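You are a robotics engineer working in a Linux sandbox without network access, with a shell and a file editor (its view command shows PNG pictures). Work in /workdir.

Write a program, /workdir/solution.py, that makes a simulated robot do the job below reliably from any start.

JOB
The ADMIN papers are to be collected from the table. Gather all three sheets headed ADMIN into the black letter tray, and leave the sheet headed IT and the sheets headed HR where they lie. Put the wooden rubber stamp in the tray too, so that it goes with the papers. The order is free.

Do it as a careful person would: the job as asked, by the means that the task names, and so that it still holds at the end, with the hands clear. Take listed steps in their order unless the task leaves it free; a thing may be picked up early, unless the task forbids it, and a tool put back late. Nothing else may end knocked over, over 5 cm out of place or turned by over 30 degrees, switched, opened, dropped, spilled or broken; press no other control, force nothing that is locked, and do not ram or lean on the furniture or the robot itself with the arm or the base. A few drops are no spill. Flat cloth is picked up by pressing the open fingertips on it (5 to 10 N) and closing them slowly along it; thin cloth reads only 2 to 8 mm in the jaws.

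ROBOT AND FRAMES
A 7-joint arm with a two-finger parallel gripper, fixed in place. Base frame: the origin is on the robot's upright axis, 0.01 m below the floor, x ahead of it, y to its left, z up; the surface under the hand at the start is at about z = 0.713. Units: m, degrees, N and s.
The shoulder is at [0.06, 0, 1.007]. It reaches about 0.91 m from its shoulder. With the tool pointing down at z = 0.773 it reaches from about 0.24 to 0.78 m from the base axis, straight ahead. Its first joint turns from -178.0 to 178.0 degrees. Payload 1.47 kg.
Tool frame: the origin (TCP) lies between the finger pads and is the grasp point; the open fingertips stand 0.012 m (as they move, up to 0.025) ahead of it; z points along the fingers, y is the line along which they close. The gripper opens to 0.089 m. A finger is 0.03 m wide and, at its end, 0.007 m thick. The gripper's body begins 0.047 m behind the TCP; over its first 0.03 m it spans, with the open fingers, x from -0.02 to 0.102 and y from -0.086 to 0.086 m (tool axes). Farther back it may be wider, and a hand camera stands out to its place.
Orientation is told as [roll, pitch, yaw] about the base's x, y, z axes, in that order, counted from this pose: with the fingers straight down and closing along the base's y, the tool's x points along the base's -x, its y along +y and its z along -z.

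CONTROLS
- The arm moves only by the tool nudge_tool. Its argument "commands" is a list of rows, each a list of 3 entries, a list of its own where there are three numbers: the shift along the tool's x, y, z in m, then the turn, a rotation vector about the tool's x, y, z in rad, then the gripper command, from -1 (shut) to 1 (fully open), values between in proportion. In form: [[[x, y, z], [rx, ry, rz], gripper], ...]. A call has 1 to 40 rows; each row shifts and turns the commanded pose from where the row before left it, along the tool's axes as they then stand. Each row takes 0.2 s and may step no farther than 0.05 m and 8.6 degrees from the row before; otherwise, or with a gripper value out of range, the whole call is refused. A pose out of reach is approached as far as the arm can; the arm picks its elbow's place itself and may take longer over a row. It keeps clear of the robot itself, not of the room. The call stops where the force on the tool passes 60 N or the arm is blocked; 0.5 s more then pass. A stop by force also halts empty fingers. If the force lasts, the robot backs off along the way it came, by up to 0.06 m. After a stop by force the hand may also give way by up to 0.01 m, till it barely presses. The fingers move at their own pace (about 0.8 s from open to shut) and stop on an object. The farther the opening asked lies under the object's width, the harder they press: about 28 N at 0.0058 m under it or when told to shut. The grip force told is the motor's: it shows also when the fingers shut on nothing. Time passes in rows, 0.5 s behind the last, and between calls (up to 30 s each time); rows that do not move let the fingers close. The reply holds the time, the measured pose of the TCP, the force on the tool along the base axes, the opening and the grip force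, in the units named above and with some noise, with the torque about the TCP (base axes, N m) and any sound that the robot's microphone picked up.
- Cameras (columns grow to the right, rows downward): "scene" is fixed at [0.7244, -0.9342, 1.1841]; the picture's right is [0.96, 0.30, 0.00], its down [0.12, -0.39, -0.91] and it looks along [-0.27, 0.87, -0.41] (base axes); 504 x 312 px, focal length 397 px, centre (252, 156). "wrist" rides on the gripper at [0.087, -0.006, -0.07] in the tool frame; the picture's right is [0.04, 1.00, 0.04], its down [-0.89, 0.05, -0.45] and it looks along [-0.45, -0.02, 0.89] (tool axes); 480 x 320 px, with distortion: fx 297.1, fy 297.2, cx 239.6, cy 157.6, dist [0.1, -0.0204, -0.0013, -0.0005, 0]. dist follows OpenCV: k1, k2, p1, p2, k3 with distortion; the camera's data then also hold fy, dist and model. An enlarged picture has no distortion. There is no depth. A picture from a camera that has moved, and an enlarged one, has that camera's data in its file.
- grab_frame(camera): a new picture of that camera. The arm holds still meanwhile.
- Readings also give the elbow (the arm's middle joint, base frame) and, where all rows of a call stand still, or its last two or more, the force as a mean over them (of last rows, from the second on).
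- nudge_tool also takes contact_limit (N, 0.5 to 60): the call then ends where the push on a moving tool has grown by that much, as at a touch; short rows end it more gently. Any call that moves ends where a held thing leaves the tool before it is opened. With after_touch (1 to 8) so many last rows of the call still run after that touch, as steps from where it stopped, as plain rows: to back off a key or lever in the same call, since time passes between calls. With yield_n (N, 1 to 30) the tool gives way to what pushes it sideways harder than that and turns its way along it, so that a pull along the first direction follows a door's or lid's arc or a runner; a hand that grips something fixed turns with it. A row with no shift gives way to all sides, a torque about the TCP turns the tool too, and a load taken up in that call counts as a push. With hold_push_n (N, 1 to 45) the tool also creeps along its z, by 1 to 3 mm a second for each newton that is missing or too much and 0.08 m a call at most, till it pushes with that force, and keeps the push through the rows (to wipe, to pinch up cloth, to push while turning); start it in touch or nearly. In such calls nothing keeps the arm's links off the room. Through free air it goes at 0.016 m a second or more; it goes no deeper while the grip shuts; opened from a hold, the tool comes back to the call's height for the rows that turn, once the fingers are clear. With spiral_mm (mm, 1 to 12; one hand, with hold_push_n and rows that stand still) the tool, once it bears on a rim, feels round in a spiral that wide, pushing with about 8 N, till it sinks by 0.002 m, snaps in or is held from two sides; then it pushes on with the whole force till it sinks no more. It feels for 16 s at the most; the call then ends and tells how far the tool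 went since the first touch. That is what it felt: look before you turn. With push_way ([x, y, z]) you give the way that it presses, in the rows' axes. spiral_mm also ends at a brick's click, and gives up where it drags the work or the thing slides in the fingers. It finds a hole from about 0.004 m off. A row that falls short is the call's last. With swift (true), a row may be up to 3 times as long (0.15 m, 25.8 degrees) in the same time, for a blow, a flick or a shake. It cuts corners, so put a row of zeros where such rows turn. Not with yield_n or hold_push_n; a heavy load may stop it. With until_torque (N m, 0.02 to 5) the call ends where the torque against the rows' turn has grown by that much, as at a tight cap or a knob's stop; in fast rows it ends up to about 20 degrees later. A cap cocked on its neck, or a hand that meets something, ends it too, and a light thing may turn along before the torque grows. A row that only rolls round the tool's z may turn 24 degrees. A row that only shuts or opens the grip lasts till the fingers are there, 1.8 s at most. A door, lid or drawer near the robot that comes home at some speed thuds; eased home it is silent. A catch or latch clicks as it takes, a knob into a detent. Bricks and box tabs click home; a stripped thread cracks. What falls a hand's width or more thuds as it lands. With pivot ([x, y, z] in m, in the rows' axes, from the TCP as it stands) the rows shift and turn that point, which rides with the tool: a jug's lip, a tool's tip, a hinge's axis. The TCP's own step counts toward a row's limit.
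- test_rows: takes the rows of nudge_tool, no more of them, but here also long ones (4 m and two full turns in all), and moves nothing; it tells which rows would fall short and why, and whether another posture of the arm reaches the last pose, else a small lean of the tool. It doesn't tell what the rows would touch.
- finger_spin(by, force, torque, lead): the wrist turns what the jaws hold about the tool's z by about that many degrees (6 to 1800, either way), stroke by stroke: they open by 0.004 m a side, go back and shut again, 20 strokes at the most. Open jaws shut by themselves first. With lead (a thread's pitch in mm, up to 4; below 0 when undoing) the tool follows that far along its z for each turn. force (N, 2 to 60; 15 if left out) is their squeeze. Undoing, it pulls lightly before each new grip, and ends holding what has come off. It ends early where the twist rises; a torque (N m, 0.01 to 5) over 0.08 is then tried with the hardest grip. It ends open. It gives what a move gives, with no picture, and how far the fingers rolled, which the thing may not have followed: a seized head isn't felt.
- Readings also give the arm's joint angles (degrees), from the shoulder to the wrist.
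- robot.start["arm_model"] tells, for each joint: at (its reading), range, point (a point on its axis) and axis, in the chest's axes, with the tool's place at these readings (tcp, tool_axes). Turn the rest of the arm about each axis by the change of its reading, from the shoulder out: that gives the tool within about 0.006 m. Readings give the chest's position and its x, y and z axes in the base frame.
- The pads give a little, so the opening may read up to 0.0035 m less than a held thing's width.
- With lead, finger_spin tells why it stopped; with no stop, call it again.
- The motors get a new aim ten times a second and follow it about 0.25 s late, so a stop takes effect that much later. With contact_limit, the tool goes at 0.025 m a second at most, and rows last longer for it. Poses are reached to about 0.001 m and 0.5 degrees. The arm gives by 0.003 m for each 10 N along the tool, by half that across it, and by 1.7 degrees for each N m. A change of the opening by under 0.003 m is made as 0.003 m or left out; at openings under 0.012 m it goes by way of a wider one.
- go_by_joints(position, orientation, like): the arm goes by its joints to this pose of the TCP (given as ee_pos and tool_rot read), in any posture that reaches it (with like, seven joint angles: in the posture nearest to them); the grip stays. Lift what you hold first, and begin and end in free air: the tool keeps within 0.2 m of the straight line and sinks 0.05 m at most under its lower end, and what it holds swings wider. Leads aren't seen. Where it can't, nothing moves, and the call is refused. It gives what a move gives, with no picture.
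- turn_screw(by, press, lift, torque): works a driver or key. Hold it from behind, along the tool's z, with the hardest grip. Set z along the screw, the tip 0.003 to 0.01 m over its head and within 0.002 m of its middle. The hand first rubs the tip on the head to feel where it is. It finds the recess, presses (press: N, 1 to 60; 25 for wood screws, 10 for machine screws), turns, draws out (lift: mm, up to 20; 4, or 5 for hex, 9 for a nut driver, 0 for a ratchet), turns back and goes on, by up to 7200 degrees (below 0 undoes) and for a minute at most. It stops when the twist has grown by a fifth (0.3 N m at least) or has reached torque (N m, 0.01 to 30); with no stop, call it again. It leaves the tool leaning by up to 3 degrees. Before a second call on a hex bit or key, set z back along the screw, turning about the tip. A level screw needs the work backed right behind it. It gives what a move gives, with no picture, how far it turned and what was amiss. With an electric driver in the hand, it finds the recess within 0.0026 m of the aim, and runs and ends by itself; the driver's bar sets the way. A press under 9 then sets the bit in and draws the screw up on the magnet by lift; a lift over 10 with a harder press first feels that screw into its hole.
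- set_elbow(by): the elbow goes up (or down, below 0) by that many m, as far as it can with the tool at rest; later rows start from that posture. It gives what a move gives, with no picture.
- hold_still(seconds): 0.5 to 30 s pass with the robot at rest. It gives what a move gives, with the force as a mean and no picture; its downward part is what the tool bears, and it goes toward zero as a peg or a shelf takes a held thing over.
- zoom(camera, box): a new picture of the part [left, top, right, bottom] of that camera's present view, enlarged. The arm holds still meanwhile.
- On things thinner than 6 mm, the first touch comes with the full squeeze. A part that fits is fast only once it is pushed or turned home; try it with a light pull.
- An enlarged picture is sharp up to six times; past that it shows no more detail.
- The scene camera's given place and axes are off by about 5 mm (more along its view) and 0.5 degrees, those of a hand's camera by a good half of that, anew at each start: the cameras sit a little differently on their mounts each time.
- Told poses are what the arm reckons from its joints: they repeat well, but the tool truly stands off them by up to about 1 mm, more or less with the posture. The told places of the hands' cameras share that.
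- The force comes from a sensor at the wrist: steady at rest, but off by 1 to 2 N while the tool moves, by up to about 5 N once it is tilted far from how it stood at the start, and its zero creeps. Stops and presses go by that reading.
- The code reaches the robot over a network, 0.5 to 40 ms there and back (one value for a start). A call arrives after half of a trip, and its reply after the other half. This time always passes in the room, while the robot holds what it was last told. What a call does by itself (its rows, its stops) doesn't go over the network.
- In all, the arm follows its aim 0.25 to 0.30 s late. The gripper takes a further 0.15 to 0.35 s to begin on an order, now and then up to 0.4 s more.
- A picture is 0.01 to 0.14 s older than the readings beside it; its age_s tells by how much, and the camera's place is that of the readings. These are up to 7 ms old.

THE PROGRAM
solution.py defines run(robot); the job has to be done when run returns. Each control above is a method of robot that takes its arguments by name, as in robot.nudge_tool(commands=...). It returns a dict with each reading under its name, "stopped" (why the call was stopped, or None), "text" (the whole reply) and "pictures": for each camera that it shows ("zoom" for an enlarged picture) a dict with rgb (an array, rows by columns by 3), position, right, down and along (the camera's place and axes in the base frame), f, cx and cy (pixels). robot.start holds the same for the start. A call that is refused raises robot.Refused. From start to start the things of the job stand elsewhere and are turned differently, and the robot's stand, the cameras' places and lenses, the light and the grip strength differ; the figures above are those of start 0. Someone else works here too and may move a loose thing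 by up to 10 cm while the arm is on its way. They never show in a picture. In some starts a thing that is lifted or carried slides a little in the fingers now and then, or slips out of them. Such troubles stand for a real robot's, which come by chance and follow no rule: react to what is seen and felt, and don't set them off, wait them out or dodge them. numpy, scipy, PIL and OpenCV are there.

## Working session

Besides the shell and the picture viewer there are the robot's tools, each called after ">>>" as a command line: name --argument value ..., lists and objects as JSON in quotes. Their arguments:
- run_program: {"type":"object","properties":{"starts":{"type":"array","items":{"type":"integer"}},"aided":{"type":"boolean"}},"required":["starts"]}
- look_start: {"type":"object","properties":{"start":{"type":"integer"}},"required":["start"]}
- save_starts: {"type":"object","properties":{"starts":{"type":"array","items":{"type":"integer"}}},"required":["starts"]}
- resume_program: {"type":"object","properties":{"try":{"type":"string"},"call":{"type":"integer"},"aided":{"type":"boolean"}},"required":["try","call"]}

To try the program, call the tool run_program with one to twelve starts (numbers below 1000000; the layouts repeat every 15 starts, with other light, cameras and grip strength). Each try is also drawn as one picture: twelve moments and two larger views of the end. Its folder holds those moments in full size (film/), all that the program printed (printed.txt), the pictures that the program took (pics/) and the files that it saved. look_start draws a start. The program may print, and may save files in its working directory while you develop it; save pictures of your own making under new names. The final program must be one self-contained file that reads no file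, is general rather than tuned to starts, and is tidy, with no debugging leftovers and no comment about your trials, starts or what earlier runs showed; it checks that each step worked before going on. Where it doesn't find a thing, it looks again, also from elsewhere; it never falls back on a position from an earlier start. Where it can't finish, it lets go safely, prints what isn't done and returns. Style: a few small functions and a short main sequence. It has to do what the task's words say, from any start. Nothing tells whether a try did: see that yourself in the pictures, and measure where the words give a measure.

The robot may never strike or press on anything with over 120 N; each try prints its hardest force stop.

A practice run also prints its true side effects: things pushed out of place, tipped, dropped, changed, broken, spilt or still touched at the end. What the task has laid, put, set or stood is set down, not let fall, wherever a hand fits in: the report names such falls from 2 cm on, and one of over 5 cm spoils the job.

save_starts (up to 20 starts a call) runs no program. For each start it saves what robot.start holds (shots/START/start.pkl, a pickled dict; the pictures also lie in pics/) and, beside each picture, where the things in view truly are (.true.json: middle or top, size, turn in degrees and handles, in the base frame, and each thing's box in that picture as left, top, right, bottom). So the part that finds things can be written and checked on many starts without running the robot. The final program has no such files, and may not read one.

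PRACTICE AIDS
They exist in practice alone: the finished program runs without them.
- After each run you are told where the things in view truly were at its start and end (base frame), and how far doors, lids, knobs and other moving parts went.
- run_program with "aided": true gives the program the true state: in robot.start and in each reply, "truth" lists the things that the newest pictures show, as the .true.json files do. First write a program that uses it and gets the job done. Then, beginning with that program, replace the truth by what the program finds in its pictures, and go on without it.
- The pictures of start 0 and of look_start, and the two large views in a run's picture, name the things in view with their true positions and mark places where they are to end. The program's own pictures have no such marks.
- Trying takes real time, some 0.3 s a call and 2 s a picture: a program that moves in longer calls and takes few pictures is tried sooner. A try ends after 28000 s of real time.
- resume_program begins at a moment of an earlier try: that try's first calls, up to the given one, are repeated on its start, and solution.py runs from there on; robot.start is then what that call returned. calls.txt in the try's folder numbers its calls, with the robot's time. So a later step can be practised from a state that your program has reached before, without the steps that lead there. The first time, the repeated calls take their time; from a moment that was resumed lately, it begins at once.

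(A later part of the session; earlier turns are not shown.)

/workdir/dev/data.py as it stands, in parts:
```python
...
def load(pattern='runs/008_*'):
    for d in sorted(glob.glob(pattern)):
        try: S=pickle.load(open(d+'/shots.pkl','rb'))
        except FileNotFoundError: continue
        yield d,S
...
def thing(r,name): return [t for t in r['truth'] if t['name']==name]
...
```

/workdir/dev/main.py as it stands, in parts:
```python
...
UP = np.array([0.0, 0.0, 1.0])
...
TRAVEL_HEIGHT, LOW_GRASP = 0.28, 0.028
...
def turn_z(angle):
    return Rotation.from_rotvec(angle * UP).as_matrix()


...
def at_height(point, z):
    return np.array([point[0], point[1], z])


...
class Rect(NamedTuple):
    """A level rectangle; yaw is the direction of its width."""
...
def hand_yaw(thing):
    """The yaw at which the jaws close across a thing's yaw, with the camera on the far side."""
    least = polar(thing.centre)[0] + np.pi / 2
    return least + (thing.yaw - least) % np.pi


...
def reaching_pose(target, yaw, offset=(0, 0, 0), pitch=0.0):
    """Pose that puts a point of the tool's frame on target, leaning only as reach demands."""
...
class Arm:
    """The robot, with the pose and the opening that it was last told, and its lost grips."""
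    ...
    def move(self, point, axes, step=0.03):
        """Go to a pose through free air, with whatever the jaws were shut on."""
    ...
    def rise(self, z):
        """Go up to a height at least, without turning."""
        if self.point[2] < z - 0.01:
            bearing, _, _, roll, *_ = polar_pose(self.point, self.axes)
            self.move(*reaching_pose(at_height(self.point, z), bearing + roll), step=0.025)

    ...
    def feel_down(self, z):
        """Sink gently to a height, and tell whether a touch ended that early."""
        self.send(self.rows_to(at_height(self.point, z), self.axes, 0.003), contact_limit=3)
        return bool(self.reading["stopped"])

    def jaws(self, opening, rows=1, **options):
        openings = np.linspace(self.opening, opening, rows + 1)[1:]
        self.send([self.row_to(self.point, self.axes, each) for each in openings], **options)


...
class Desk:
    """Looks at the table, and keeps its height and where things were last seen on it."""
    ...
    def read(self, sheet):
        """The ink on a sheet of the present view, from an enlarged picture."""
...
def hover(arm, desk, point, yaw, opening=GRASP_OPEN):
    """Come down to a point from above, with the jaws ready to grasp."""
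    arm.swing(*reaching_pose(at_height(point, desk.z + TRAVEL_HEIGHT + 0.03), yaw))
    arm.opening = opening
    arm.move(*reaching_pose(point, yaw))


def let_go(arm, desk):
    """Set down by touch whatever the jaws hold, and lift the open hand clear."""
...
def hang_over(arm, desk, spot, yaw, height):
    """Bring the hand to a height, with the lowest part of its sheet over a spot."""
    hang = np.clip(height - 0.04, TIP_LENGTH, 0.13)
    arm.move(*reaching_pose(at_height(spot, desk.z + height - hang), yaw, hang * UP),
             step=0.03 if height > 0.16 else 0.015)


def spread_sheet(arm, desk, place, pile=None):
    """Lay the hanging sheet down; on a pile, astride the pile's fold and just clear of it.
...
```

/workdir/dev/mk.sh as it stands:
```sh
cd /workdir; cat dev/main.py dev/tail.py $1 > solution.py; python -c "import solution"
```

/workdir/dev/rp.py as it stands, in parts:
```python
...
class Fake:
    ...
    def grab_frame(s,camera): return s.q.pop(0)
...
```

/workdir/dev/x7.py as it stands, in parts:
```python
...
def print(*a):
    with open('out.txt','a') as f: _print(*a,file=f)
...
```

View /workdir/v/a.png

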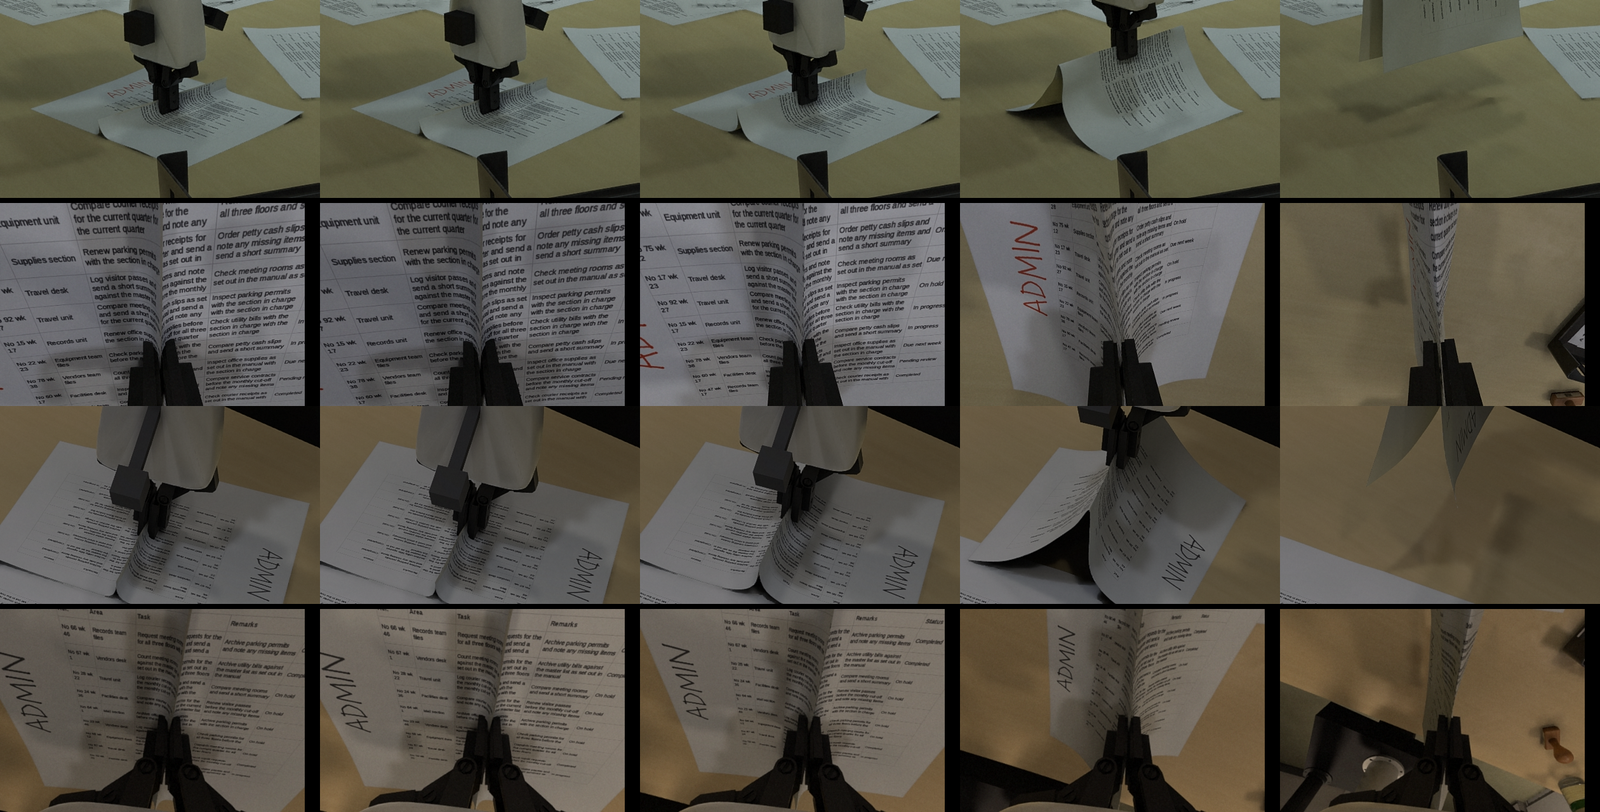

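```bash
cd /workdir && grep -hn "PINCH_OPEN *=\|PINCH_OPEN,.*=\|PINCH *=\|width = 0.0" runs/00[4578]_start{0,2,14}/solution.py runs/012_*/solution.py runs/017_*/solution.py 2>/dev/null | sort | uniq -c; grep -iE "doc" runs/004*/printed.txt runs/004*/log.txt 2>/dev/null | grep -v "open 1.0" | cut -c1-170 | head -14; cat > dev/h4.py <<'E'
import sys; sys.path.insert(0,'dev')
from data import *
from scipy.spatial.transform import Rotation as Ro
for pat in sys.argv[1:]:
  W=[]
  for d,S in load('runs/%s_*'%pat):
    last=-9
    for i,(t,r) in enumerate(S):
        if 'truth' not in r or 'pose' not in r or r['pose']['opening']>0.005 or not thing(r,'document'): continue
        P=np.array(r['pose']['ee_pos']); A=Ro.from_euler('xyz',r['pose']['tool_rot'],degrees=True).as_matrix()@np.diag([-1,1,-1])
        h=min(thing(r,'document'),key=lambda t:np.linalg.norm(t['centre']-P))
        if h['top_z']-min(t['centre'][2] for t in thing(S[0][1],'document'))<0.22: continue
        if i-last>2: W.append(int(abs(((np.array(h['own_corners'])-P)@A)[:,1]).mean()*1000))
        last=i
  print(pat,sorted(W))
E
python dev/h4.py 005 007 008 012 013 017 018
```

```text
      2 160:    width = 0.06
      8 30:GRASP_OPEN, PINCH_OPEN, EMPTY = 0.06, 0.05, 0.0006
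runs/004_start6/printed.txt:     {'name': 'document', 'centre': [0.504, 0.131, 0.772], 'top_z': 0.778, 'own_corners': [[0.468, -0.054, 0.771], [0.666, 0.035, 0.777], [0.5
runs/004_start6/printed.txt:     {'name': 'document', 'centre': [0.726, -0.267, 0.95], 'top_z': 1.039, 'own_corners': [[0.623, -0.344, 0.876], [0.839, -0.337, 0.899], [0.
runs/004_start6/printed.txt:     {'name': 'document', 'centre': [0.688, 0.181, 0.772], 'top_z': 0.777, 'own_corners': [[0.64, -0.001, 0.771], [0.843, 0.075, 0.777], [0.73
runs/004_start6/printed.txt:     {'name': 'document', 'centre': [0.504, 0.131, 0.772], 'top_z': 0.778, 'own_corners': [[0.468, -0.054, 0.771], [0.666, 0.035, 0.777], [0.5
runs/004_start6/printed.txt:     {'name': 'document', 'centre': [0.724, -0.267, 0.852], 'top_z': 0.941, 'own_corners': [[0.622, -0.344, 0.778], [0.826, -0.365, 0.817], [0
runs/004_start6/printed.txt:     {'name': 'document', 'centre': [0.688, 0.181, 0.772], 'top_z': 0.777, 'own_corners': [[0.64, -0.001, 0.771], [0.843, 0.075, 0.777], [0.73
runs/004_start6/printed.txt:     {'name': 'document', 'centre': [0.504, 0.131, 0.772], 'top_z': 0.778, 'own_corners': [[0.468, -0.054, 0.771], [0.666, 0.035, 0.777], [0.5
runs/004_start6/printed.txt:     {'name': 'document', 'centre': [0.722, -0.268, 0.811], 'top_z': 0.888, 'own_corners': [[0.611, -0.373, 0.775], [0.824, -0.382, 0.8], [0.8
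runs/004_start6/printed.txt:     {'name': 'document', 'centre': [0.688, 0.181, 0.772], 'top_z': 0.777, 'own_corners': [[0.64, -0.001, 0.771], [0.843, 0.075, 0.777], [0.73
runs/004_start6/printed.txt:     {'name': 'document', 'centre': [0.504, 0.131, 0.772], 'top_z': 0.778, 'own_corners': [[0.468, -0.054, 0.771], [0.666, 0.035, 0.777], [0.5
runs/004_start6/printed.txt:     {'name': 'document', 'centre': [0.721, -0.269, 0.789], 'top_z': 0.85, 'own_corners': [[0.609, -0.392, 0.777], [0.823, -0.39, 0.795], [0.8
runs/004_start6/printed.txt:     {'name': 'document', 'centre': [0.688, 0.181, 0.772], 'top_z': 0.777, 'own_corners': [[0.64, -0.001, 0.771], [0.843, 0.075, 0.777], [0.73
runs/004_start6/printed.txt:     {'name': 'document', 'centre': [0.504, 0.131, 0.772], 'top_z': 0.778, 'own_corners': [[0.468, -0.054, 0.771], [0.666, 0.035, 0.777], [0.5
runs/004_start6/printed.txt:     {'name': 'document', 'centre': [0.717, -0.269, 0.779], 'top_z': 0.82, 'own_corners': [[0.597, -0.395, 0.777], [0.814, -0.411, 0.776], [0.
005 []
007 []
008 []
012 [32, 58, 60, 61, 73, 76, 85, 91, 105, 105, 106, 108, 108, 109, 113, 114, 116, 116, 117, 117, 119, 119, 126, 130, 131]
013 [28, 42, 49, 49, 51, 51, 55, 58, 61, 65, 67, 69, 73, 73, 75, 80, 81, 85, 86, 87, 97, 103, 104, 105, 108, 108, 112, 116, 118, 132]
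017 [30, 35, 39, 47, 54, 54, 59, 59, 63, 63, 66, 96, 96, 105, 105, 106, 106, 112, 113, 116, 117, 127, 128, 132]
018 []
```

```bash
cd /workdir && cat > dev/x10.py <<'E'
def _rect(t):
    oc = np.array(t["own_corners"]); L = oc[3] - oc[0] + oc[2] - oc[1]; W = oc[1] - oc[0] + oc[2] - oc[3]
    return Rect(oc.mean(0), np.arctan2(L[1], L[0]) - np.pi / 2, np.linalg.norm(W) / 2, np.linalg.norm(L) / 2)
def _docs(r): return [t for t in r['truth'] if t['name']=='document']
def _out(*a):
    with open('out.txt','a') as f: print(*a,file=f)
def _lay(t,tray):
    s=_rect(t); p=(s.centre-tray.centre)@turn_z(tray.yaw)*1000
    return '(%+3.0f %+3.0f %+3.0f° top%2.0f %3.0f%%)'%(*p[:2],(np.degrees(s.yaw-tray.yaw)+90)%180-90,1000*(t['top_z']-tray.centre[2]),100*t['lies_open'])
def _run(robot):
    arm=Arm(robot); desk=Desk(arm); desk.z=min(t['centre'][2] for t in _docs(robot.start))
    tt=[t for t in robot.start['truth'] if t['name']=='tray'][0]
    key=[516,560,607,674,721,608,711,741,692,681,205,529]; x=round(tt['top'][0]*1000)
    var=VARS[(key.index(x) if x in key else x)%len(VARS)]
    arm.rise(desk.z+0.33); pile=None
    for k in (1,0,2):
      for attempt in range(2):
        r=robot.grab_frame(camera='scene'); sheet=_rect(_docs(r)[k])
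        tt=([t for t in r['truth'] if t['name']=='tray']+[tt])[0]
        tray=Rect(np.array(tt['top']),np.radians(tt['yaw']),*tt['size'])
        try:
            stage='lift'; _pinch(arm,desk,sheet,var)
            arm.rise(desk.z+TRAVEL_HEIGHT); robot.grab_frame(camera='wrist'); stage='carry'
            hang_over(arm,desk,tray.centre,hand_yaw(tray),TRAVEL_HEIGHT); robot.grab_frame(camera='wrist')
            h=_docs(robot.grab_frame(camera='scene'))[k]; c=np.int32(np.round((np.array(h['own_corners'])-arm.point)@arm.axes*1000)); o=arm.reading['opening']
            stage='lay'; spread_sheet(arm,desk,tray,pile)
        except Setback as e:
            _out(var,k,'LOST',stage,e); let_go(arm,desk); arm.move(*reaching_pose(at_height(tray.centre,desk.z+0.33),hand_yaw(tray))); continue
        t=_docs(robot.grab_frame(camera='scene'))[k]; pile=np.array(t['own_corners'])+AIM*turn_z(tray.yaw)[:,1]
        _out(var,k,'legs %3.0f %3.0f zmin %3d o %.1f'%(abs(c[:2,1].mean()),abs(c[2:,1].mean()),c[:,2].min(),o*1000),_lay(t,tray)); break
    _out(var,'END',*[_lay(_docs(r)[k],tray) for r in [robot.grab_frame(camera='scene')] for k in (1,0,2)])
def _pinch(arm,desk,sheet,var):
    hover(arm,desk,sheet.centre+0.04*UP,hand_yaw(sheet),var+0.005*arm.misses)
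    arm.feel_down(desk.z); arm.jaws(arm.opening,3,hold_push_n=6); arm.jaws(0,12,hold_push_n=6)
AIM=0.008
VARS=[0.034,0.042,0.066]
E
sh dev/mk.sh dev/x10.py
```

```text
(no output)
```

>>> run_program --starts '[9000,9001,9002,9003,9004,9005,9009,9010,9008]' --aided true

```text
start 9000: the program ran to its end; ended at 104 s after 59 calls; force stops 0; side effects: none; picture: runs/030_start9000/film.png
truly, at the start (base frame, m): document middle [0.459, 0.059, 0.713], its own corners [[0.419, -0.106, 0.713], [0.602, -0.033, 0.713], [0.498, 0.225, 0.715], [0.316, 0.152, 0.714]], 100% lying open; tray top [0.516, -0.28, 0.716], turned 90.0 degrees; document middle [0.544, 0.078, 0.714], its own corners [[0.505, -0.087, 0.714], [0.687, -0.013, 0.713], [0.582, 0.244, 0.714], [0.4, 0.17, 0.714]], 100% lying open; document middle [0.627, 0.098, 0.713], its own corners [[0.577, -0.065, 0.713], [0.763, -0.004, 0.718], [0.677, 0.26, 0.715], [0.49, 0.199, 0.713]], 100% lying open; rubber stamp middle [0.317, -0.114, 0.749], turned 107.0 degrees; letter tray middle [0.516, -0.28, 0.744], turned 90.0 degrees
truly, at the end (base frame, m): document middle [0.513, -0.278, 0.721], its own corners [[0.38, -0.182, 0.717], [0.382, -0.378, 0.721], [0.649, -0.371, 0.725], [0.641, -0.176, 0.719]], 98% lying open; tray top [0.516, -0.28, 0.716], turned 90.0 degrees; document middle [0.512, -0.28, 0.719], its own corners [[0.379, -0.184, 0.717], [0.382, -0.38, 0.717], [0.647, -0.376, 0.717], [0.641, -0.179, 0.717]], 99% lying open; document middle [0.51, -0.272, 0.728], its own corners [[0.41, -0.168, 0.717], [0.385, -0.363, 0.722], [0.64, -0.356, 0.723], [0.605, -0.162, 0.718]], 87% lying open; rubber stamp middle [0.317, -0.114, 0.749], turned 107.0 degrees; letter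 tray middle [0.516, -0.28, 0.744], turned 90.0 degrees; punch lever middle [0.582, -0.576, 0.774], turned to -0.0 degrees (shut 0.0, open 30.0); punch pins middle [0.559, -0.597, 0.752], slid to -0.0 (shut 0.0, open 0.008); hole punch middle [0.576, -0.582, 0.735], turned -48.0 degrees
truly, parts that move: punch lever turns from 0 (shut) to 30 (open) degrees: -0 at the start, -0 to -0 on the way, -0 at the end; punch pins slides from 0 (shut) to 8 (open) mm: -0 at the start, -0 to -0 on the way, -0 at the end; black clip jaw turns from 0 (shut) to 30 (open) degrees: -0 at the start, -0 to -0 on the way, -0 at the end

start 9001: the program ran to its end; ended at 96 s after 58 calls; force stops 0; side effects: none; picture: runs/030_start9001/film.png
truly, at the start (base frame, m): document middle [0.447, -0.022, 0.772], its own corners [[0.401, -0.203, 0.772], [0.602, -0.125, 0.772], [0.492, 0.159, 0.775], [0.291, 0.081, 0.773]], 100% lying open; tray top [0.56, -0.484, 0.776], turned -173.0 degrees; document middle [0.54, -0.002, 0.773], its own corners [[0.495, -0.183, 0.773], [0.696, -0.105, 0.772], [0.585, 0.179, 0.773], [0.384, 0.101, 0.773]], 100% lying open; document middle [0.631, 0.018, 0.772], its own corners [[0.574, -0.16, 0.772], [0.78, -0.094, 0.778], [0.688, 0.196, 0.775], [0.483, 0.131, 0.772]], 100% lying open; rubber stamp middle [0.352, -0.31, 0.812], turned 94.0 degrees
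truly, at the end (base frame, m): document middle [0.554, -0.454, 0.778], its own corners [[0.465, -0.615, 0.777], [0.679, -0.586, 0.781], [0.643, -0.295, 0.783], [0.43, -0.319, 0.778]], 100% lying open; tray top [0.56, -0.484, 0.776], turned -173.0 degrees; document middle [0.55, -0.454, 0.778], its own corners [[0.462, -0.616, 0.777], [0.676, -0.587, 0.776], [0.64, -0.295, 0.776], [0.426, -0.32, 0.776]], 100% lying open; document middle [0.563, -0.467, 0.798], its own corners [[0.443, -0.439, 0.787], [0.651, -0.386, 0.78], [0.641, -0.363, 0.821], [0.436, -0.428, 0.809]], 53% lying open; rubber stamp middle [0.352, -0.31, 0.812], turned 94.0 degrees; letter tray middle [0.56, -0.484, 0.807], turned -173.0 degrees; punch lever middle [0.552, -0.769, 0.839], turned to -0.0 degrees (shut 0.0, open 30.0); punch pins middle [0.518, -0.765, 0.815], slid to -0.0 (shut 0.0, open 0.008); clear key middle [0.68, -0.716, 0.788], slid to -0.0 (shut 0.0, open 0.002); one key middle [0.707, -0.717, 0.788], slid to -0.0 (shut 0.0, open 0.002); zero key middle [0.679, -0.744, 0.788], slid to -0.0 (shut 0.0, open 0.002); hole punch middle [0.542, -0.768, 0.796], turned -96.0 degrees; two key middle [0.705, -0.745, 0.788], slid to -0.0 (shut 0.0, open 0.002); black clip jaw middle [0.858, -0.465, 0.785], turned to -0.0 degrees (shut 0.0, open 30.0); equals key middle [0.677, -0.771, 0.788], slid to -0.0 (shut 0.0, open 0.002); five key middle [0.732, -0.747, 0.788], slid to -0.0 (shut 0.0, open 0.002)
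truly, parts that move: punch lever turns from 0 (shut) to 30 (open) degrees: -0 at the start, -0 to -0 on the way, -0 at the end; black clip jaw turns from 0 (shut) to 30 (open) degrees: -0 at the start, -0 to -0 on the way, -0 at the end; silver clip jaw turns from 0 (shut) to 30 (open) degrees: -0 at the start, -0 to -0 on the way, -0 at the end; punch pins slides from 0 (shut) to 8 (open) mm: -0 at the start, -0 to -0 on the way, -0 at the end; clear key slides from 0 (shut) to 2 (open) mm: -0 at the start, -0 to -0 on the way, -0 at the end; zero key slides from 0 (shut) to 2 (open) mm: -0 at the start, -0 to -0 on the way, -0 at the end; equals key slides from 0 (shut) to 2 (open) mm: -0 at the start, -0 to -0 on the way, -0 at the end; one key slides from 0 (shut) to 2 (open) mm: -0 at the start, -0 to -0 on the way, -0 at the end

start 9002: the program ran to its end; ended at 106 s after 59 calls; force stops 0; side effects: none; picture: runs/030_start9002/film.png
truly, at the start (base frame, m): document middle [0.489, 0.005, 0.796], its own corners [[0.436, -0.18, 0.796], [0.645, -0.107, 0.796], [0.543, 0.189, 0.798], [0.334, 0.117, 0.797]], 100% lying open; tray top [0.607, -0.41, 0.8], turned -94.0 degrees; document middle [0.586, 0.022, 0.797], its own corners [[0.533, -0.163, 0.797], [0.742, -0.09, 0.796], [0.639, 0.206, 0.797], [0.43, 0.133, 0.797]], 100% lying open; document middle [0.681, 0.039, 0.796], its own corners [[0.615, -0.141, 0.796], [0.829, -0.083, 0.802], [0.746, 0.219, 0.799], [0.533, 0.161, 0.796]], 100% lying open; rubber stamp middle [0.311, -0.528, 0.837], turned -175.0 degrees; letter tray middle [0.607, -0.41, 0.828], turned -94.0 degrees
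truly, at the end (base frame, m): document middle [0.614, -0.41, 0.806], its own corners [[0.475, -0.288, 0.801], [0.453, -0.508, 0.804], [0.763, -0.525, 0.816], [0.765, -0.305, 0.802]], 100% lying open; tray top [0.607, -0.41, 0.8], turned -94.0 degrees; document middle [0.612, -0.411, 0.803], its own corners [[0.472, -0.289, 0.8], [0.453, -0.51, 0.8], [0.758, -0.531, 0.803], [0.768, -0.31, 0.8]], 98% lying open; document middle [0.616, -0.411, 0.813], its own corners [[0.48, -0.287, 0.801], [0.463, -0.507, 0.805], [0.751, -0.534, 0.819], [0.771, -0.316, 0.802]], 97% lying open; rubber stamp middle [0.311, -0.528, 0.837], turned -175.0 degrees; letter tray middle [0.607, -0.41, 0.828], turned -94.0 degrees; punch pins middle [0.528, -0.734, 0.84], slid to -0.0 (shut 0.0, open 0.009); punch lever middle [0.552, -0.761, 0.865], turned to -0.0 degrees (shut 0.0, open 30.0); marker cap middle [0.932, -0.365, 0.803], turned 5.0 degrees; marker middle [0.928, -0.315, 0.803], turned 5.0 degrees
truly, parts that move: punch pins slides from 0 (shut) to 9 (open) mm: -0 at the start, -0 to -0 on the way, -0 at the end; punch lever turns from 0 (shut) to 30 (open) degrees: -0 at the start, -0 to -0 on the way, -0 at the end; black clip jaw turns from 0 (shut) to 30 (open) degrees: -0 at the start, -0 to -0 on the way, -0 at the end; silver clip jaw turns from 0 (shut) to 30 (open) degrees: -0 at the start, -0 to -0 on the way, -0 at the end

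start 9003: the program ran to its end; ended at 96 s after 58 calls; force stops 0; side effects: none; picture: runs/030_start9003/film.png
truly, at the start (base frame, m): document middle [0.436, 0.039, 0.704], its own corners [[0.409, -0.128, 0.704], [0.584, -0.042, 0.704], [0.463, 0.206, 0.706], [0.288, 0.121, 0.704]], 100% lying open; tray top [0.674, -0.284, 0.707], turned -175.0 degrees; document middle [0.519, 0.064, 0.705], its own corners [[0.492, -0.103, 0.705], [0.667, -0.016, 0.704], [0.545, 0.231, 0.704], [0.37, 0.144, 0.705]], 100% lying open; document middle [0.6, 0.089, 0.704], its own corners [[0.562, -0.075, 0.703], [0.742, -0.001, 0.709], [0.638, 0.254, 0.706], [0.457, 0.18, 0.704]], 100% lying open; rubber stamp middle [0.416, -0.34, 0.74], turned -128.0 degrees; lid middle [0.332, -0.505, 0.905], turned -109.0 degrees; water bottle middle [0.332, -0.505, 0.805], turned -109.0 degrees
truly, at the end (base frame, m): document middle [0.671, -0.292, 0.713], its own corners [[0.584, -0.429, 0.708], [0.779, -0.413, 0.71], [0.758, -0.156, 0.712], [0.563, -0.172, 0.709]], 97% lying open; tray top [0.674, -0.284, 0.707], turned -175.0 degrees; document middle [0.679, -0.303, 0.709], its own corners [[0.585, -0.439, 0.708], [0.78, -0.434, 0.708], [0.772, -0.167, 0.708], [0.577, -0.173, 0.708]], 100% lying open; document middle [0.675, -0.291, 0.715], its own corners [[0.584, -0.424, 0.708], [0.779, -0.413, 0.714], [0.766, -0.159, 0.713], [0.571, -0.169, 0.709]], 97% lying open; rubber stamp middle [0.416, -0.34, 0.74], turned -128.0 degrees; letter tray middle [0.674, -0.284, 0.736], turned -175.0 degrees; marker cap middle [0.864, -0.237, 0.71], turned 12.0 degrees; marker middle [0.855, -0.193, 0.71], turned 12.0 degrees; black clip jaw middle [0.908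, -0.311, 0.715], turned to -0.0 degrees (shut 0.0, open 30.0); clear key middle [0.713, -0.531, 0.718], slid to -0.0 (shut 0.0, open 0.002); one key middle [0.737, -0.527, 0.718], slid to -0.0 (shut 0.0, open 0.002); four key middle [0.761, -0.522, 0.718], slid to -0.0 (shut 0.0, open 0.002); seven key middle [0.784, -0.518, 0.718], slid to -0.0 (shut 0.0, open 0.002); punch lever middle [0.592, -0.583, 0.764], turned to -0.0 degrees (shut 0.0, open 30.0); zero key middle [0.718, -0.556, 0.718], slid to -0.0 (shut 0.0, open 0.002); two key middle [0.741, -0.551, 0.718], slid to -0.0 (shut 0.0, open 0.002)
truly, parts that move: black clip jaw turns from 0 (shut) to 30 (open) degrees: -0 at the start, -0 to -0 on the way, -0 at the end; one key slides from 0 (shut) to 2 (open) mm: -0 at the start, -0 to -0 on the way, -0 at the end; four key slides from 0 (shut) to 2 (open) mm: -0 at the start, -0 to -0 on the way, -0 at the end; seven key slides from 0 (shut) to 2 (open) mm: -0 at the start, -0 to -0 on the way, -0 at the end; punch lever turns from 0 (shut) to 30 (open) degrees: -0 at the start, -0 to -0 on the way, -0 at the end; two key slides from 0 (shut) to 2 (open) mm: -0 at the start, -0 to -0 on the way, -0 at the end; five key slides from 0 (shut) to 2 (open) mm: -0 at the start, -0 to -0 on the way, -0 at the end; clear key slides from 0 (shut) to 2 (open) mm: -0 at the start, -0 to -0 on the way, -0 at the end

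start 9004: the program ran to its end; ended at 106 s after 59 calls; force stops 0; side effects: none; picture: runs/030_start9004/film.png
truly, at the start (base frame, m): document middle [0.479, 0.008, 0.779], its own corners [[0.45, -0.181, 0.778], [0.647, -0.082, 0.779], [0.507, 0.196, 0.781], [0.31, 0.098, 0.779]], 100% lying open; tray top [0.721, -0.322, 0.782], turned -85.0 degrees; document middle [0.572, 0.037, 0.779], its own corners [[0.544, -0.152, 0.78], [0.741, -0.052, 0.779], [0.6, 0.226, 0.779], [0.403, 0.126, 0.779]], 100% lying open; document middle [0.663, 0.067, 0.779], its own corners [[0.623, -0.12, 0.778], [0.825, -0.033, 0.784], [0.704, 0.253, 0.781], [0.501, 0.167, 0.779]], 100% lying open; rubber stamp middle [0.471, -0.414, 0.819], turned 141.0 degrees
truly, at the end (base frame, m): document middle [0.724, -0.321, 0.792], its own corners [[0.563, -0.231, 0.783], [0.592, -0.449, 0.785], [0.887, -0.409, 0.796], [0.853, -0.193, 0.784]], 99% lying open; tray top [0.721, -0.322, 0.782], turned -85.0 degrees; document middle [0.736, -0.315, 0.786], its own corners [[0.575, -0.219, 0.783], [0.596, -0.438, 0.783], [0.899, -0.41, 0.791], [0.876, -0.191, 0.783]], 100% lying open; document middle [0.728, -0.321, 0.798], its own corners [[0.574, -0.223, 0.784], [0.595, -0.442, 0.787], [0.882, -0.418, 0.798], [0.862, -0.2, 0.784]], 95% lying open; rubber stamp middle [0.471, -0.414, 0.819], turned 141.0 degrees; letter tray middle [0.721, -0.322, 0.812], turned -85.0 degrees; black clip jaw middle [0.966, -0.379, 0.792], turned to -0.0 degrees (shut 0.0, open 30.0); marker middle [0.954, -0.249, 0.786], turned 13.0 degrees; marker cap middle [0.964, -0.298, 0.785], turned 12.0 degrees; letter clip middle [0.968, -0.386, 0.786], turned -164.0 degrees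; marker cap middle [0.996, -0.301, 0.785], turned 8.0 degrees; marker middle [0.989, -0.251, 0.786], turned 9.0 degrees; lid middle [0.325, -0.403, 1.005], turned -2.0 degrees; marker cap middle [1.022, -0.287, 0.786], turned 1.0 degrees; silver clip jaw middle [0.969, -0.505, 0.792], turned to -0.0 degrees (shut 0.0, open 30.0); clear key middle [0.834, -0.616, 0.795], slid to -0.0 (shut 0.0, open 0.002)
truly, parts that move: black clip jaw turns from 0 (shut) to 30 (open) degrees: -0 at the start, -0 to -0 on the way, -0 at the end; clear key slides from 0 (shut) to 2 (open) mm: -0 at the start, -0 to -0 on the way, -0 at the end; silver clip jaw turns from 0 (shut) to 30 (open) degrees: -0 at the start, -0 to -0 on the way, -0 at the end

start 9005: the program ran to its end; ended at 112 s after 60 calls; force stops 0; side effects: none; picture: runs/030_start9005/film.png
truly, at the start (base frame, m): document middle [0.476, 0.012, 0.71], its own corners [[0.439, -0.154, 0.71], [0.621, -0.079, 0.71], [0.514, 0.179, 0.712], [0.332, 0.104, 0.711]], 100% lying open; tray top [0.608, -0.42, 0.714], turned 85.0 degrees; document middle [0.561, 0.033, 0.711], its own corners [[0.524, -0.134, 0.711], [0.706, -0.058, 0.71], [0.598, 0.2, 0.711], [0.416, 0.123, 0.711]], 100% lying open; document middle [0.645, 0.053, 0.71], its own corners [[0.596, -0.111, 0.71], [0.783, -0.047, 0.715], [0.693, 0.217, 0.713], [0.506, 0.154, 0.71]], 100% lying open; rubber stamp middle [0.388, -0.236, 0.746], turned 115.0 degrees
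truly, at the end (base frame, m): document middle [0.61, -0.392, 0.732], its own corners [[0.493, -0.287, 0.723], [0.505, -0.483, 0.726], [0.701, -0.507, 0.733], [0.749, -0.323, 0.735]], 81% lying open; tray top [0.608, -0.42, 0.714], turned 85.0 degrees; document middle [0.599, -0.46, 0.75], its own corners [[0.512, -0.346, 0.722], [0.46, -0.511, 0.784], [0.72, -0.559, 0.78], [0.706, -0.376, 0.73]], 79% lying open; document middle [0.585, -0.426, 0.721], its own corners [[0.461, -0.317, 0.717], [0.445, -0.513, 0.734], [0.711, -0.531, 0.727], [0.719, -0.335, 0.718]], 98% lying open; rubber stamp middle [0.388, -0.236, 0.746], turned 115.0 degrees; letter tray middle [0.608, -0.42, 0.742], turned 85.0 degrees; punch lever middle [0.571, -0.661, 0.771], turned to -0.0 degrees (shut 0.0, open 30.0); clear key middle [0.726, -0.612, 0.724], slid to -0.0 (shut 0.0, open 0.002); one key middle [0.75, -0.614, 0.724], slid to -0.0 (shut 0.0, open 0.002); hole punch middle [0.565, -0.654, 0.732], turned -142.0 degrees; zero key middle [0.723, -0.637, 0.724], slid to -0.0 (shut 0.0, open 0.002); silver clip jaw middle [0.857, -0.451, 0.722], turned to -0.0 degrees (shut 0.0, open 30.0); four key middle [0.774, -0.616, 0.724], slid to -0.0 (shut 0.0, open 0.002); two key middle [0.748, -0.639, 0.724], slid to -0.0 (shut 0.0, open 0.002); letter clip middle [0.86, -0.445, 0.717], turned -28.0 degrees; equals key middle [0.721, -0.662, 0.724], slid to -0.0 (shut 0.0, open 0.002)
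truly, parts that move: punch lever turns from 0 (shut) to 30 (open) degrees: -0 at the start, -0 to -0 on the way, -0 at the end; clear key slides from 0 (shut) to 2 (open) mm: -0 at the start, -0 to -0 on the way, -0 at the end; one key slides from 0 (shut) to 2 (open) mm: -0 at the start, -0 to -0 on the way, -0 at the end; zero key slides from 0 (shut) to 2 (open) mm: -0 at the start, -0 to -0 on the way, -0 at the end; silver clip jaw turns from 0 (shut) to 30 (open) degrees: -0 at the start, -0 to -0 on the way, -0 at the end; four key slides from 0 (shut) to 2 (open) mm: -0 at the start, -0 to -0 on the way, -0 at the end; two key slides from 0 (shut) to 2 (open) mm: -0 at the start, -0 to -0 on the way, -0 at the end; equals key slides from 0 (shut) to 2 (open) mm: -0 at the start, -0 to -0 on the way, -0 at the end

start 9009: the program ran to its end; ended at 105 s after 59 calls; force stops 0; side effects: none; picture: runs/030_start9009/film.png
truly, at the start (base frame, m): document middle [0.334, 0.375, 0.774], its own corners [[0.427, 0.213, 0.774], [0.518, 0.409, 0.775], [0.241, 0.537, 0.777], [0.151, 0.341, 0.775]], 100% lying open; tray top [0.681, 0.112, 0.778], turned 53.0 degrees; document middle [0.387, 0.454, 0.775], its own corners [[0.481, 0.293, 0.776], [0.571, 0.489, 0.775], [0.294, 0.616, 0.775], [0.204, 0.42, 0.775]], 100% lying open; document middle [0.439, 0.532, 0.774], its own corners [[0.522, 0.365, 0.774], [0.624, 0.554, 0.78], [0.356, 0.7, 0.777], [0.254, 0.51, 0.774]], 100% lying open; rubber stamp middle [0.507, -0.104, 0.814], turned 139.0 degrees; letter tray middle [0.681, 0.112, 0.807], turned 53.0 degrees
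truly, at the end (base frame, m): document middle [0.634, 0.145, 0.808], its own corners [[0.706, -0.013, 0.832], [0.783, 0.186, 0.856], [0.602, 0.289, 0.827], [0.484, 0.111, 0.816]], 82% lying open; tray top [0.681, 0.112, 0.778], turned 53.0 degrees; document middle [0.716, 0.104, 0.798], its own corners [[0.758, -0.022, 0.778], [0.854, 0.079, 0.811], [0.665, 0.262, 0.784], [0.552, 0.079, 0.789]], 70% lying open; document middle [0.628, 0.146, 0.843], its own corners [[0.653, 0.022, 0.809], [0.69, 0.234, 0.797], [0.617, 0.286, 0.81], [0.505, 0.109, 0.786]], 47% lying open; rubber stamp middle [0.507, -0.104, 0.814], turned 139.0 degrees; letter tray middle [0.681, 0.112, 0.807], turned 53.0 degrees; punch lever middle [0.895, -0.057, 0.841], turned to -0.0 degrees (shut 0.0, open 30.0); punch pins middle [0.881, -0.088, 0.817], slid to -0.0 (shut 0.0, open 0.008); hole punch middle [0.891, -0.065, 0.798], turned -24.0 degrees; lid middle [0.789, -0.268, 0.977], turned -132.0 degrees; glue stick middle [0.881, -0.17, 0.824], turned 123.0 degrees; four key middle [1.003, 0.056, 0.79], slid to -0.0 (shut 0.0, open 0.002)
truly, parts that move: punch lever turns from 0 (shut) to 30 (open) degrees: -0 at the start, -0 to -0 on the way, -0 at the end; punch pins slides from 0 (shut) to 8 (open) mm: -0 at the start, -0 to -0 on the way, -0 at the end; four key slides from 0 (shut) to 2 (open) mm: -0 at the start, -0 to -0 on the way, -0 at the end; seven key slides from 0 (shut) to 2 (open) mm: -0 at the start, -0 to -0 on the way, -0 at the end; eight key slides from 0 (shut) to 2 (open) mm: -0 at the start, -0 to -0 on the way, -0 at the end; nine key slides from 0 (shut) to 2 (open) mm: -0 at the start, -0 to -0 on the way, -0 at the end; black clip jaw turns from 0 (shut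) to 30 (open) degrees: -0 at the start, -0 to -0 on the way, -0 at the end

start 9010: the program ran to its end; ended at 106 s after 58 calls; force stops 0; side effects: none; picture: runs/030_start9010/film.png
truly, at the start (base frame, m): document middle [0.367, -0.297, 0.813], its own corners [[0.208, -0.411, 0.813], [0.422, -0.485, 0.813], [0.526, -0.183, 0.815], [0.312, -0.109, 0.813]], 100% lying open; tray top [0.205, -0.737, 0.817], turned 131.0 degrees; document middle [0.456, -0.344, 0.814], its own corners [[0.297, -0.459, 0.814], [0.511, -0.531, 0.813], [0.614, -0.229, 0.813], [0.4, -0.156, 0.813]], 100% lying open; document middle [0.542, -0.389, 0.813], its own corners [[0.377, -0.493, 0.813], [0.585, -0.58, 0.819], [0.708, -0.286, 0.816], [0.5, -0.198, 0.813]], 100% lying open; rubber stamp middle [0.08, -0.508, 0.854], turned 69.0 degrees
truly, at the end (base frame, m): document middle [0.229, -0.721, 0.839], its own corners [[0.041, -0.742, 0.817], [0.192, -0.909, 0.82], [0.416, -0.692, 0.878], [0.261, -0.533, 0.847]], 100% lying open; tray top [0.205, -0.737, 0.817], turned 131.0 degrees; document middle [0.254, -0.697, 0.828], its own corners [[0.069, -0.711, 0.817], [0.218, -0.88, 0.825], [0.429, -0.688, 0.867], [0.292, -0.513, 0.834]], 96% lying open; document middle [0.202, -0.734, 0.842], its own corners [[0.02, -0.723, 0.817], [0.145, -0.911, 0.821], [0.388, -0.734, 0.873], [0.253, -0.556, 0.845]], 97% lying open; rubber stamp middle [0.08, -0.508, 0.854], turned 69.0 degrees; letter tray middle [0.205, -0.737, 0.85], turned 131.0 degrees; punch lever middle [-0.061, -0.938, 0.883], turned to -0.0 degrees (shut 0.0, open 30.0); clear key middle [0.116, -1.013, 0.829], slid to -0.0 (shut 0.0, open 0.002); punch pins middle [-0.069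, -0.903, 0.857], slid to -0.0 (shut 0.0, open 0.009); black clip jaw middle [0.418, -0.931, 0.826], turned to -0.0 degrees (shut 0.0, open 30.0); one key middle [0.138, -1.03, 0.829], slid to -0.0 (shut 0.0, open 0.002); letter clip middle [0.418, -0.938, 0.821], turned 180.0 degrees; four key middle [0.16, -1.047, 0.829], slid to -0.0 (shut 0.0, open 0.002); zero key middle [0.098, -1.036, 0.829], slid to -0.0 (shut 0.0, open 0.002); two key middle [0.12, -1.053, 0.829], slid to -0.0 (shut 0.0, open 0.002); seven key middle [0.182, -1.065, 0.829], slid to -0.0 (shut 0.0, open 0.002)
truly, parts that move: punch lever turns from 0 (shut) to 30 (open) degrees: -0 at the start, -0 to -0 on the way, -0 at the end; black clip jaw turns from 0 (shut) to 30 (open) degrees: -0 at the start, -0 to -0 on the way, -0 at the end; clear key slides from 0 (shut) to 2 (open) mm: -0 at the start, -0 to -0 on the way, -0 at the end; one key slides from 0 (shut) to 2 (open) mm: -0 at the start, -0 to -0 on the way, -0 at the end; four key slides from 0 (shut) to 2 (open) mm: -0 at the start, -0 to -0 on the way, -0 at the end; zero key slides from 0 (shut) to 2 (open) mm: -0 at the start, -0 to -0 on the way, -0 at the end; punch pins slides from 0 (shut) to 9 (open) mm: -0 at the start, -0 to -0 on the way, -0 at the end; two key slides from 0 (shut) to 2 (open) mm: -0 at the start, -0 to -0 on the way, -0 at the end

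start 9008: the program ran to its end; ended at 102 s after 59 calls; force stops 0; side effects: none; picture: runs/030_start9008/film.png
truly, at the start (base frame, m): document middle [0.463, 0.016, 0.73], its own corners [[0.433, -0.158, 0.73], [0.617, -0.07, 0.731], [0.492, 0.19, 0.732], [0.308, 0.102, 0.731]], 100% lying open; tray top [0.692, -0.299, 0.734], turned -173.0 degrees; document middle [0.549, 0.042, 0.731], its own corners [[0.52, -0.133, 0.732], [0.703, -0.044, 0.731], [0.578, 0.216, 0.731], [0.395, 0.127, 0.731]], 100% lying open; document middle [0.634, 0.067, 0.73], its own corners [[0.593, -0.104, 0.73], [0.782, -0.028, 0.736], [0.674, 0.239, 0.733], [0.485, 0.163, 0.73]], 100% lying open; rubber stamp middle [0.408, -0.289, 0.768], turned -131.0 degrees
truly, at the end (base frame, m): document middle [0.693, -0.305, 0.738], its own corners [[0.606, -0.452, 0.735], [0.808, -0.43, 0.739], [0.781, -0.158, 0.74], [0.578, -0.179, 0.736]], 99% lying open; tray top [0.692, -0.299, 0.734], turned -173.0 degrees; document middle [0.693, -0.305, 0.736], its own corners [[0.608, -0.455, 0.735], [0.81, -0.429, 0.734], [0.781, -0.158, 0.734], [0.578, -0.176, 0.734]], 100% lying open; document middle [0.689, -0.302, 0.742], its own corners [[0.587, -0.43, 0.736], [0.79, -0.438, 0.739], [0.779, -0.157, 0.74], [0.577, -0.18, 0.736]], 97% lying open; rubber stamp middle [0.408, -0.289, 0.768], turned -131.0 degrees; letter tray middle [0.692, -0.299, 0.762], turned -173.0 degrees; black clip jaw middle [0.904, -0.362, 0.742], turned to -0.0 degrees (shut 0.0, open 30.0); marker cap middle [0.906, -0.275, 0.737], turned 11.0 degrees; marker middle [0.897, -0.229, 0.737], turned 12.0 degrees; letter clip middle [0.91, -0.365, 0.738], turned -116.0 degrees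; marker cap middle [0.935, -0.278, 0.737], turned 7.0 degrees; marker middle [0.93, -0.232, 0.737], turned 8.0 degrees; marker cap middle [0.958, -0.266, 0.737], turned 0.0 degrees; clear key middle [0.789, -0.575, 0.745], slid to -0.0 (shut 0.0, open 0.002); marker middle [0.959, -0.22, 0.737], turned 1.0 degrees; lid middle [0.317, -0.462, 0.934], turned -144.0 degrees
truly, parts that move: black clip jaw turns from 0 (shut) to 30 (open) degrees: -0 at the start, -0 to -0 on the way, -0 at the end; clear key slides from 0 (shut) to 2 (open) mm: -0 at the start, -0 to -0 on the way, -0 at the end; one key slides from 0 (shut) to 2 (open) mm: -0 at the start, -0 to -0 on the way, -0 at the end
```

```bash
cd /workdir && for d in runs/030_*; do sed "s/^\([^ ]*\) /\1 ${d##*start} /" $d/out.txt; done | sort -s -k1,1
```

```text
0.034 9000 1 legs  76 116 zmin  22 o 1.7 ( +4  +5  -1° top31  98%)
0.034 9000 0 legs  20  40 zmin 143 o 2.0 ( +0  +4  -0° top33 100%)
0.034 9000 2 legs  20  37 zmin 141 o 1.7 (+18  +6  +2° top65  87%)
0.034 9000 END ( +0  +4  +1° top26  99%) ( +3  +3  +1° top27  98%) (+18  +6  +2° top65  87%)
0.034 9003 1 legs  56  51 zmin 126 o 1.7 ( -1  +5  -2° top22 100%)
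0.034 9003 0 legs  34  68 zmin 117 o 1.7 ( +3  +7  -1° top36  97%)
0.034 9003 2 legs  46  52 zmin 133 o 1.7 ( -0  +7  -2° top34  97%)
0.034 9003 END ( -3 +20  -3° top15 100%) ( +4  +8  -0° top31  97%) ( -0  +7  -2° top34  97%)
0.034 9009 1 legs  19  50 zmin 149 o 1.7 ( -9 -14 -12° top79  66%)
0.034 9009 0 legs  44  32 zmin 150 o 1.7 (+11  +9  -5° top81  81%)
0.034 9009 2 legs  19  42 zmin 153 o 1.7 ( +2 +82  +5° top133  47%)
0.034 9009 END ( +6 -28  +1° top67  70%) ( +3 +49  +8° top78  82%) ( +2 +82  +5° top133  47%)
0.042 9001 1 legs  53  42 zmin 146 o 1.4 ( +1  +5  -2° top22 100%)
0.042 9001 0 legs  72  66 zmin 125 o 1.4 ( -3  +6  -1° top25 100%)
0.042 9001 2 legs  16  46 zmin 150 o 1.4 ( +7 -82 +20° top45  53%)
0.042 9001 END ( +5 -30  -0° top17 100%) ( +2 -31  -0° top18 100%) ( +7 -82 +20° top45  53%)
0.042 9004 1 legs  86  53 zmin 118 o 1.6 ( -2  +6  -2° top28  98%)
0.042 9004 0 legs 124 113 zmin -56 o 1.6 ( -2  +5  -1° top53  97%)
0.042 9004 2 legs  94  92 zmin 111 o 1.6 ( -1  +7  -0° top54  95%)
0.042 9004 END ( -6 +16  +0° top22 100%) ( -1  +3  +3° top46  99%) ( -1  +7  -0° top54  95%)
0.042 9010 1 legs  19  50 zmin 159 o 1.6 (-10  -2  -8° top56  90%)
0.042 9010 0 legs 125 104 zmin -82 o 1.6 ( -3 -15  +5° top80  96%)
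0.042 9010 2 legs  22  36 zmin 159 o 1.6 ( +7  -1  -5° top56  97%)
0.042 9010 END ( -1 -61  +1° top50  96%) ( -1 -29  +3° top61 100%) ( +7  -1  -5° top56  97%)
0.066 9002 1 legs 128 134 zmin   7 o 1.6 ( +1  +6  -1° top28 100%)
0.066 9002 0 legs 130 133 zmin -52 o 1.6 ( -6  +9  -1° top39  99%)
0.066 9002 2 legs  46  54 zmin 144 o 1.6 ( +0  +9  -2° top44  97%)
0.066 9002 END ( -0  +6  +0° top32  98%) ( -4  +7  +1° top37 100%) ( +0  +9  -2° top44  97%)
0.066 9005 1 legs  73  58 zmin 104 o 2.0 ( +4  +6  -1° top76  88%)
0.066 9005 0 legs 104  98 zmin -15 o 2.0 (+13  -2  -8° top79  79%)
0.066 9005 2 legs 124  86 zmin  76 o 4.4 ( -6 +24  +1° top37  98%)
0.066 9005 END (-29  +6  -5° top84  79%) (+20  -2  -3° top53  81%) ( -6 +24  +1° top37  98%)
0.066 9008 1 legs 107 121 zmin  28 o 1.4 ( -3  +5  -1° top21 100%)
0.066 9008 0 legs  85 110 zmin  65 o 1.4 ( +1  +4  -2° top22  98%)
0.066 9008 2 legs  90 120 zmin  45 o 1.4 ( +9  +1  -5° top45  97%)
0.066 9008 END ( -2  +6  -1° top19 100%) ( -1  +6  -1° top21  99%) ( +9  +1  -5° top45  97%)
```

```bash
cd /workdir && python - <<'E'
s=open('dev/x10.py').read()
s=s.replace("var+0.005*arm.misses)","var*sheet.length+0.005*arm.misses)").replace("VARS=[0.034,0.042,0.066]","VARS=[0.195,0.215]")
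s=s.replace("stage='lift'; _pinch(arm,desk,sheet,var)","stage='lift'; _pinch(arm,desk,sheet,var); c=(np.array(_docs(robot.grab_frame(camera='scene'))[k]['own_corners'])-arm.point)@arm.axes; lost=1000*(sheet.length/2-abs(c[:,1].reshape(2,2).mean(1)))")
s=s.replace("_out(var,k,'legs","_out(var,k,'L%.0f in %2.0f %2.0f'%(sheet.length*1000,*lost),'legs")
open('dev/x10.py','w').write(s)
E
sh dev/mk.sh dev/x10.py
```

```text
(no output)
```

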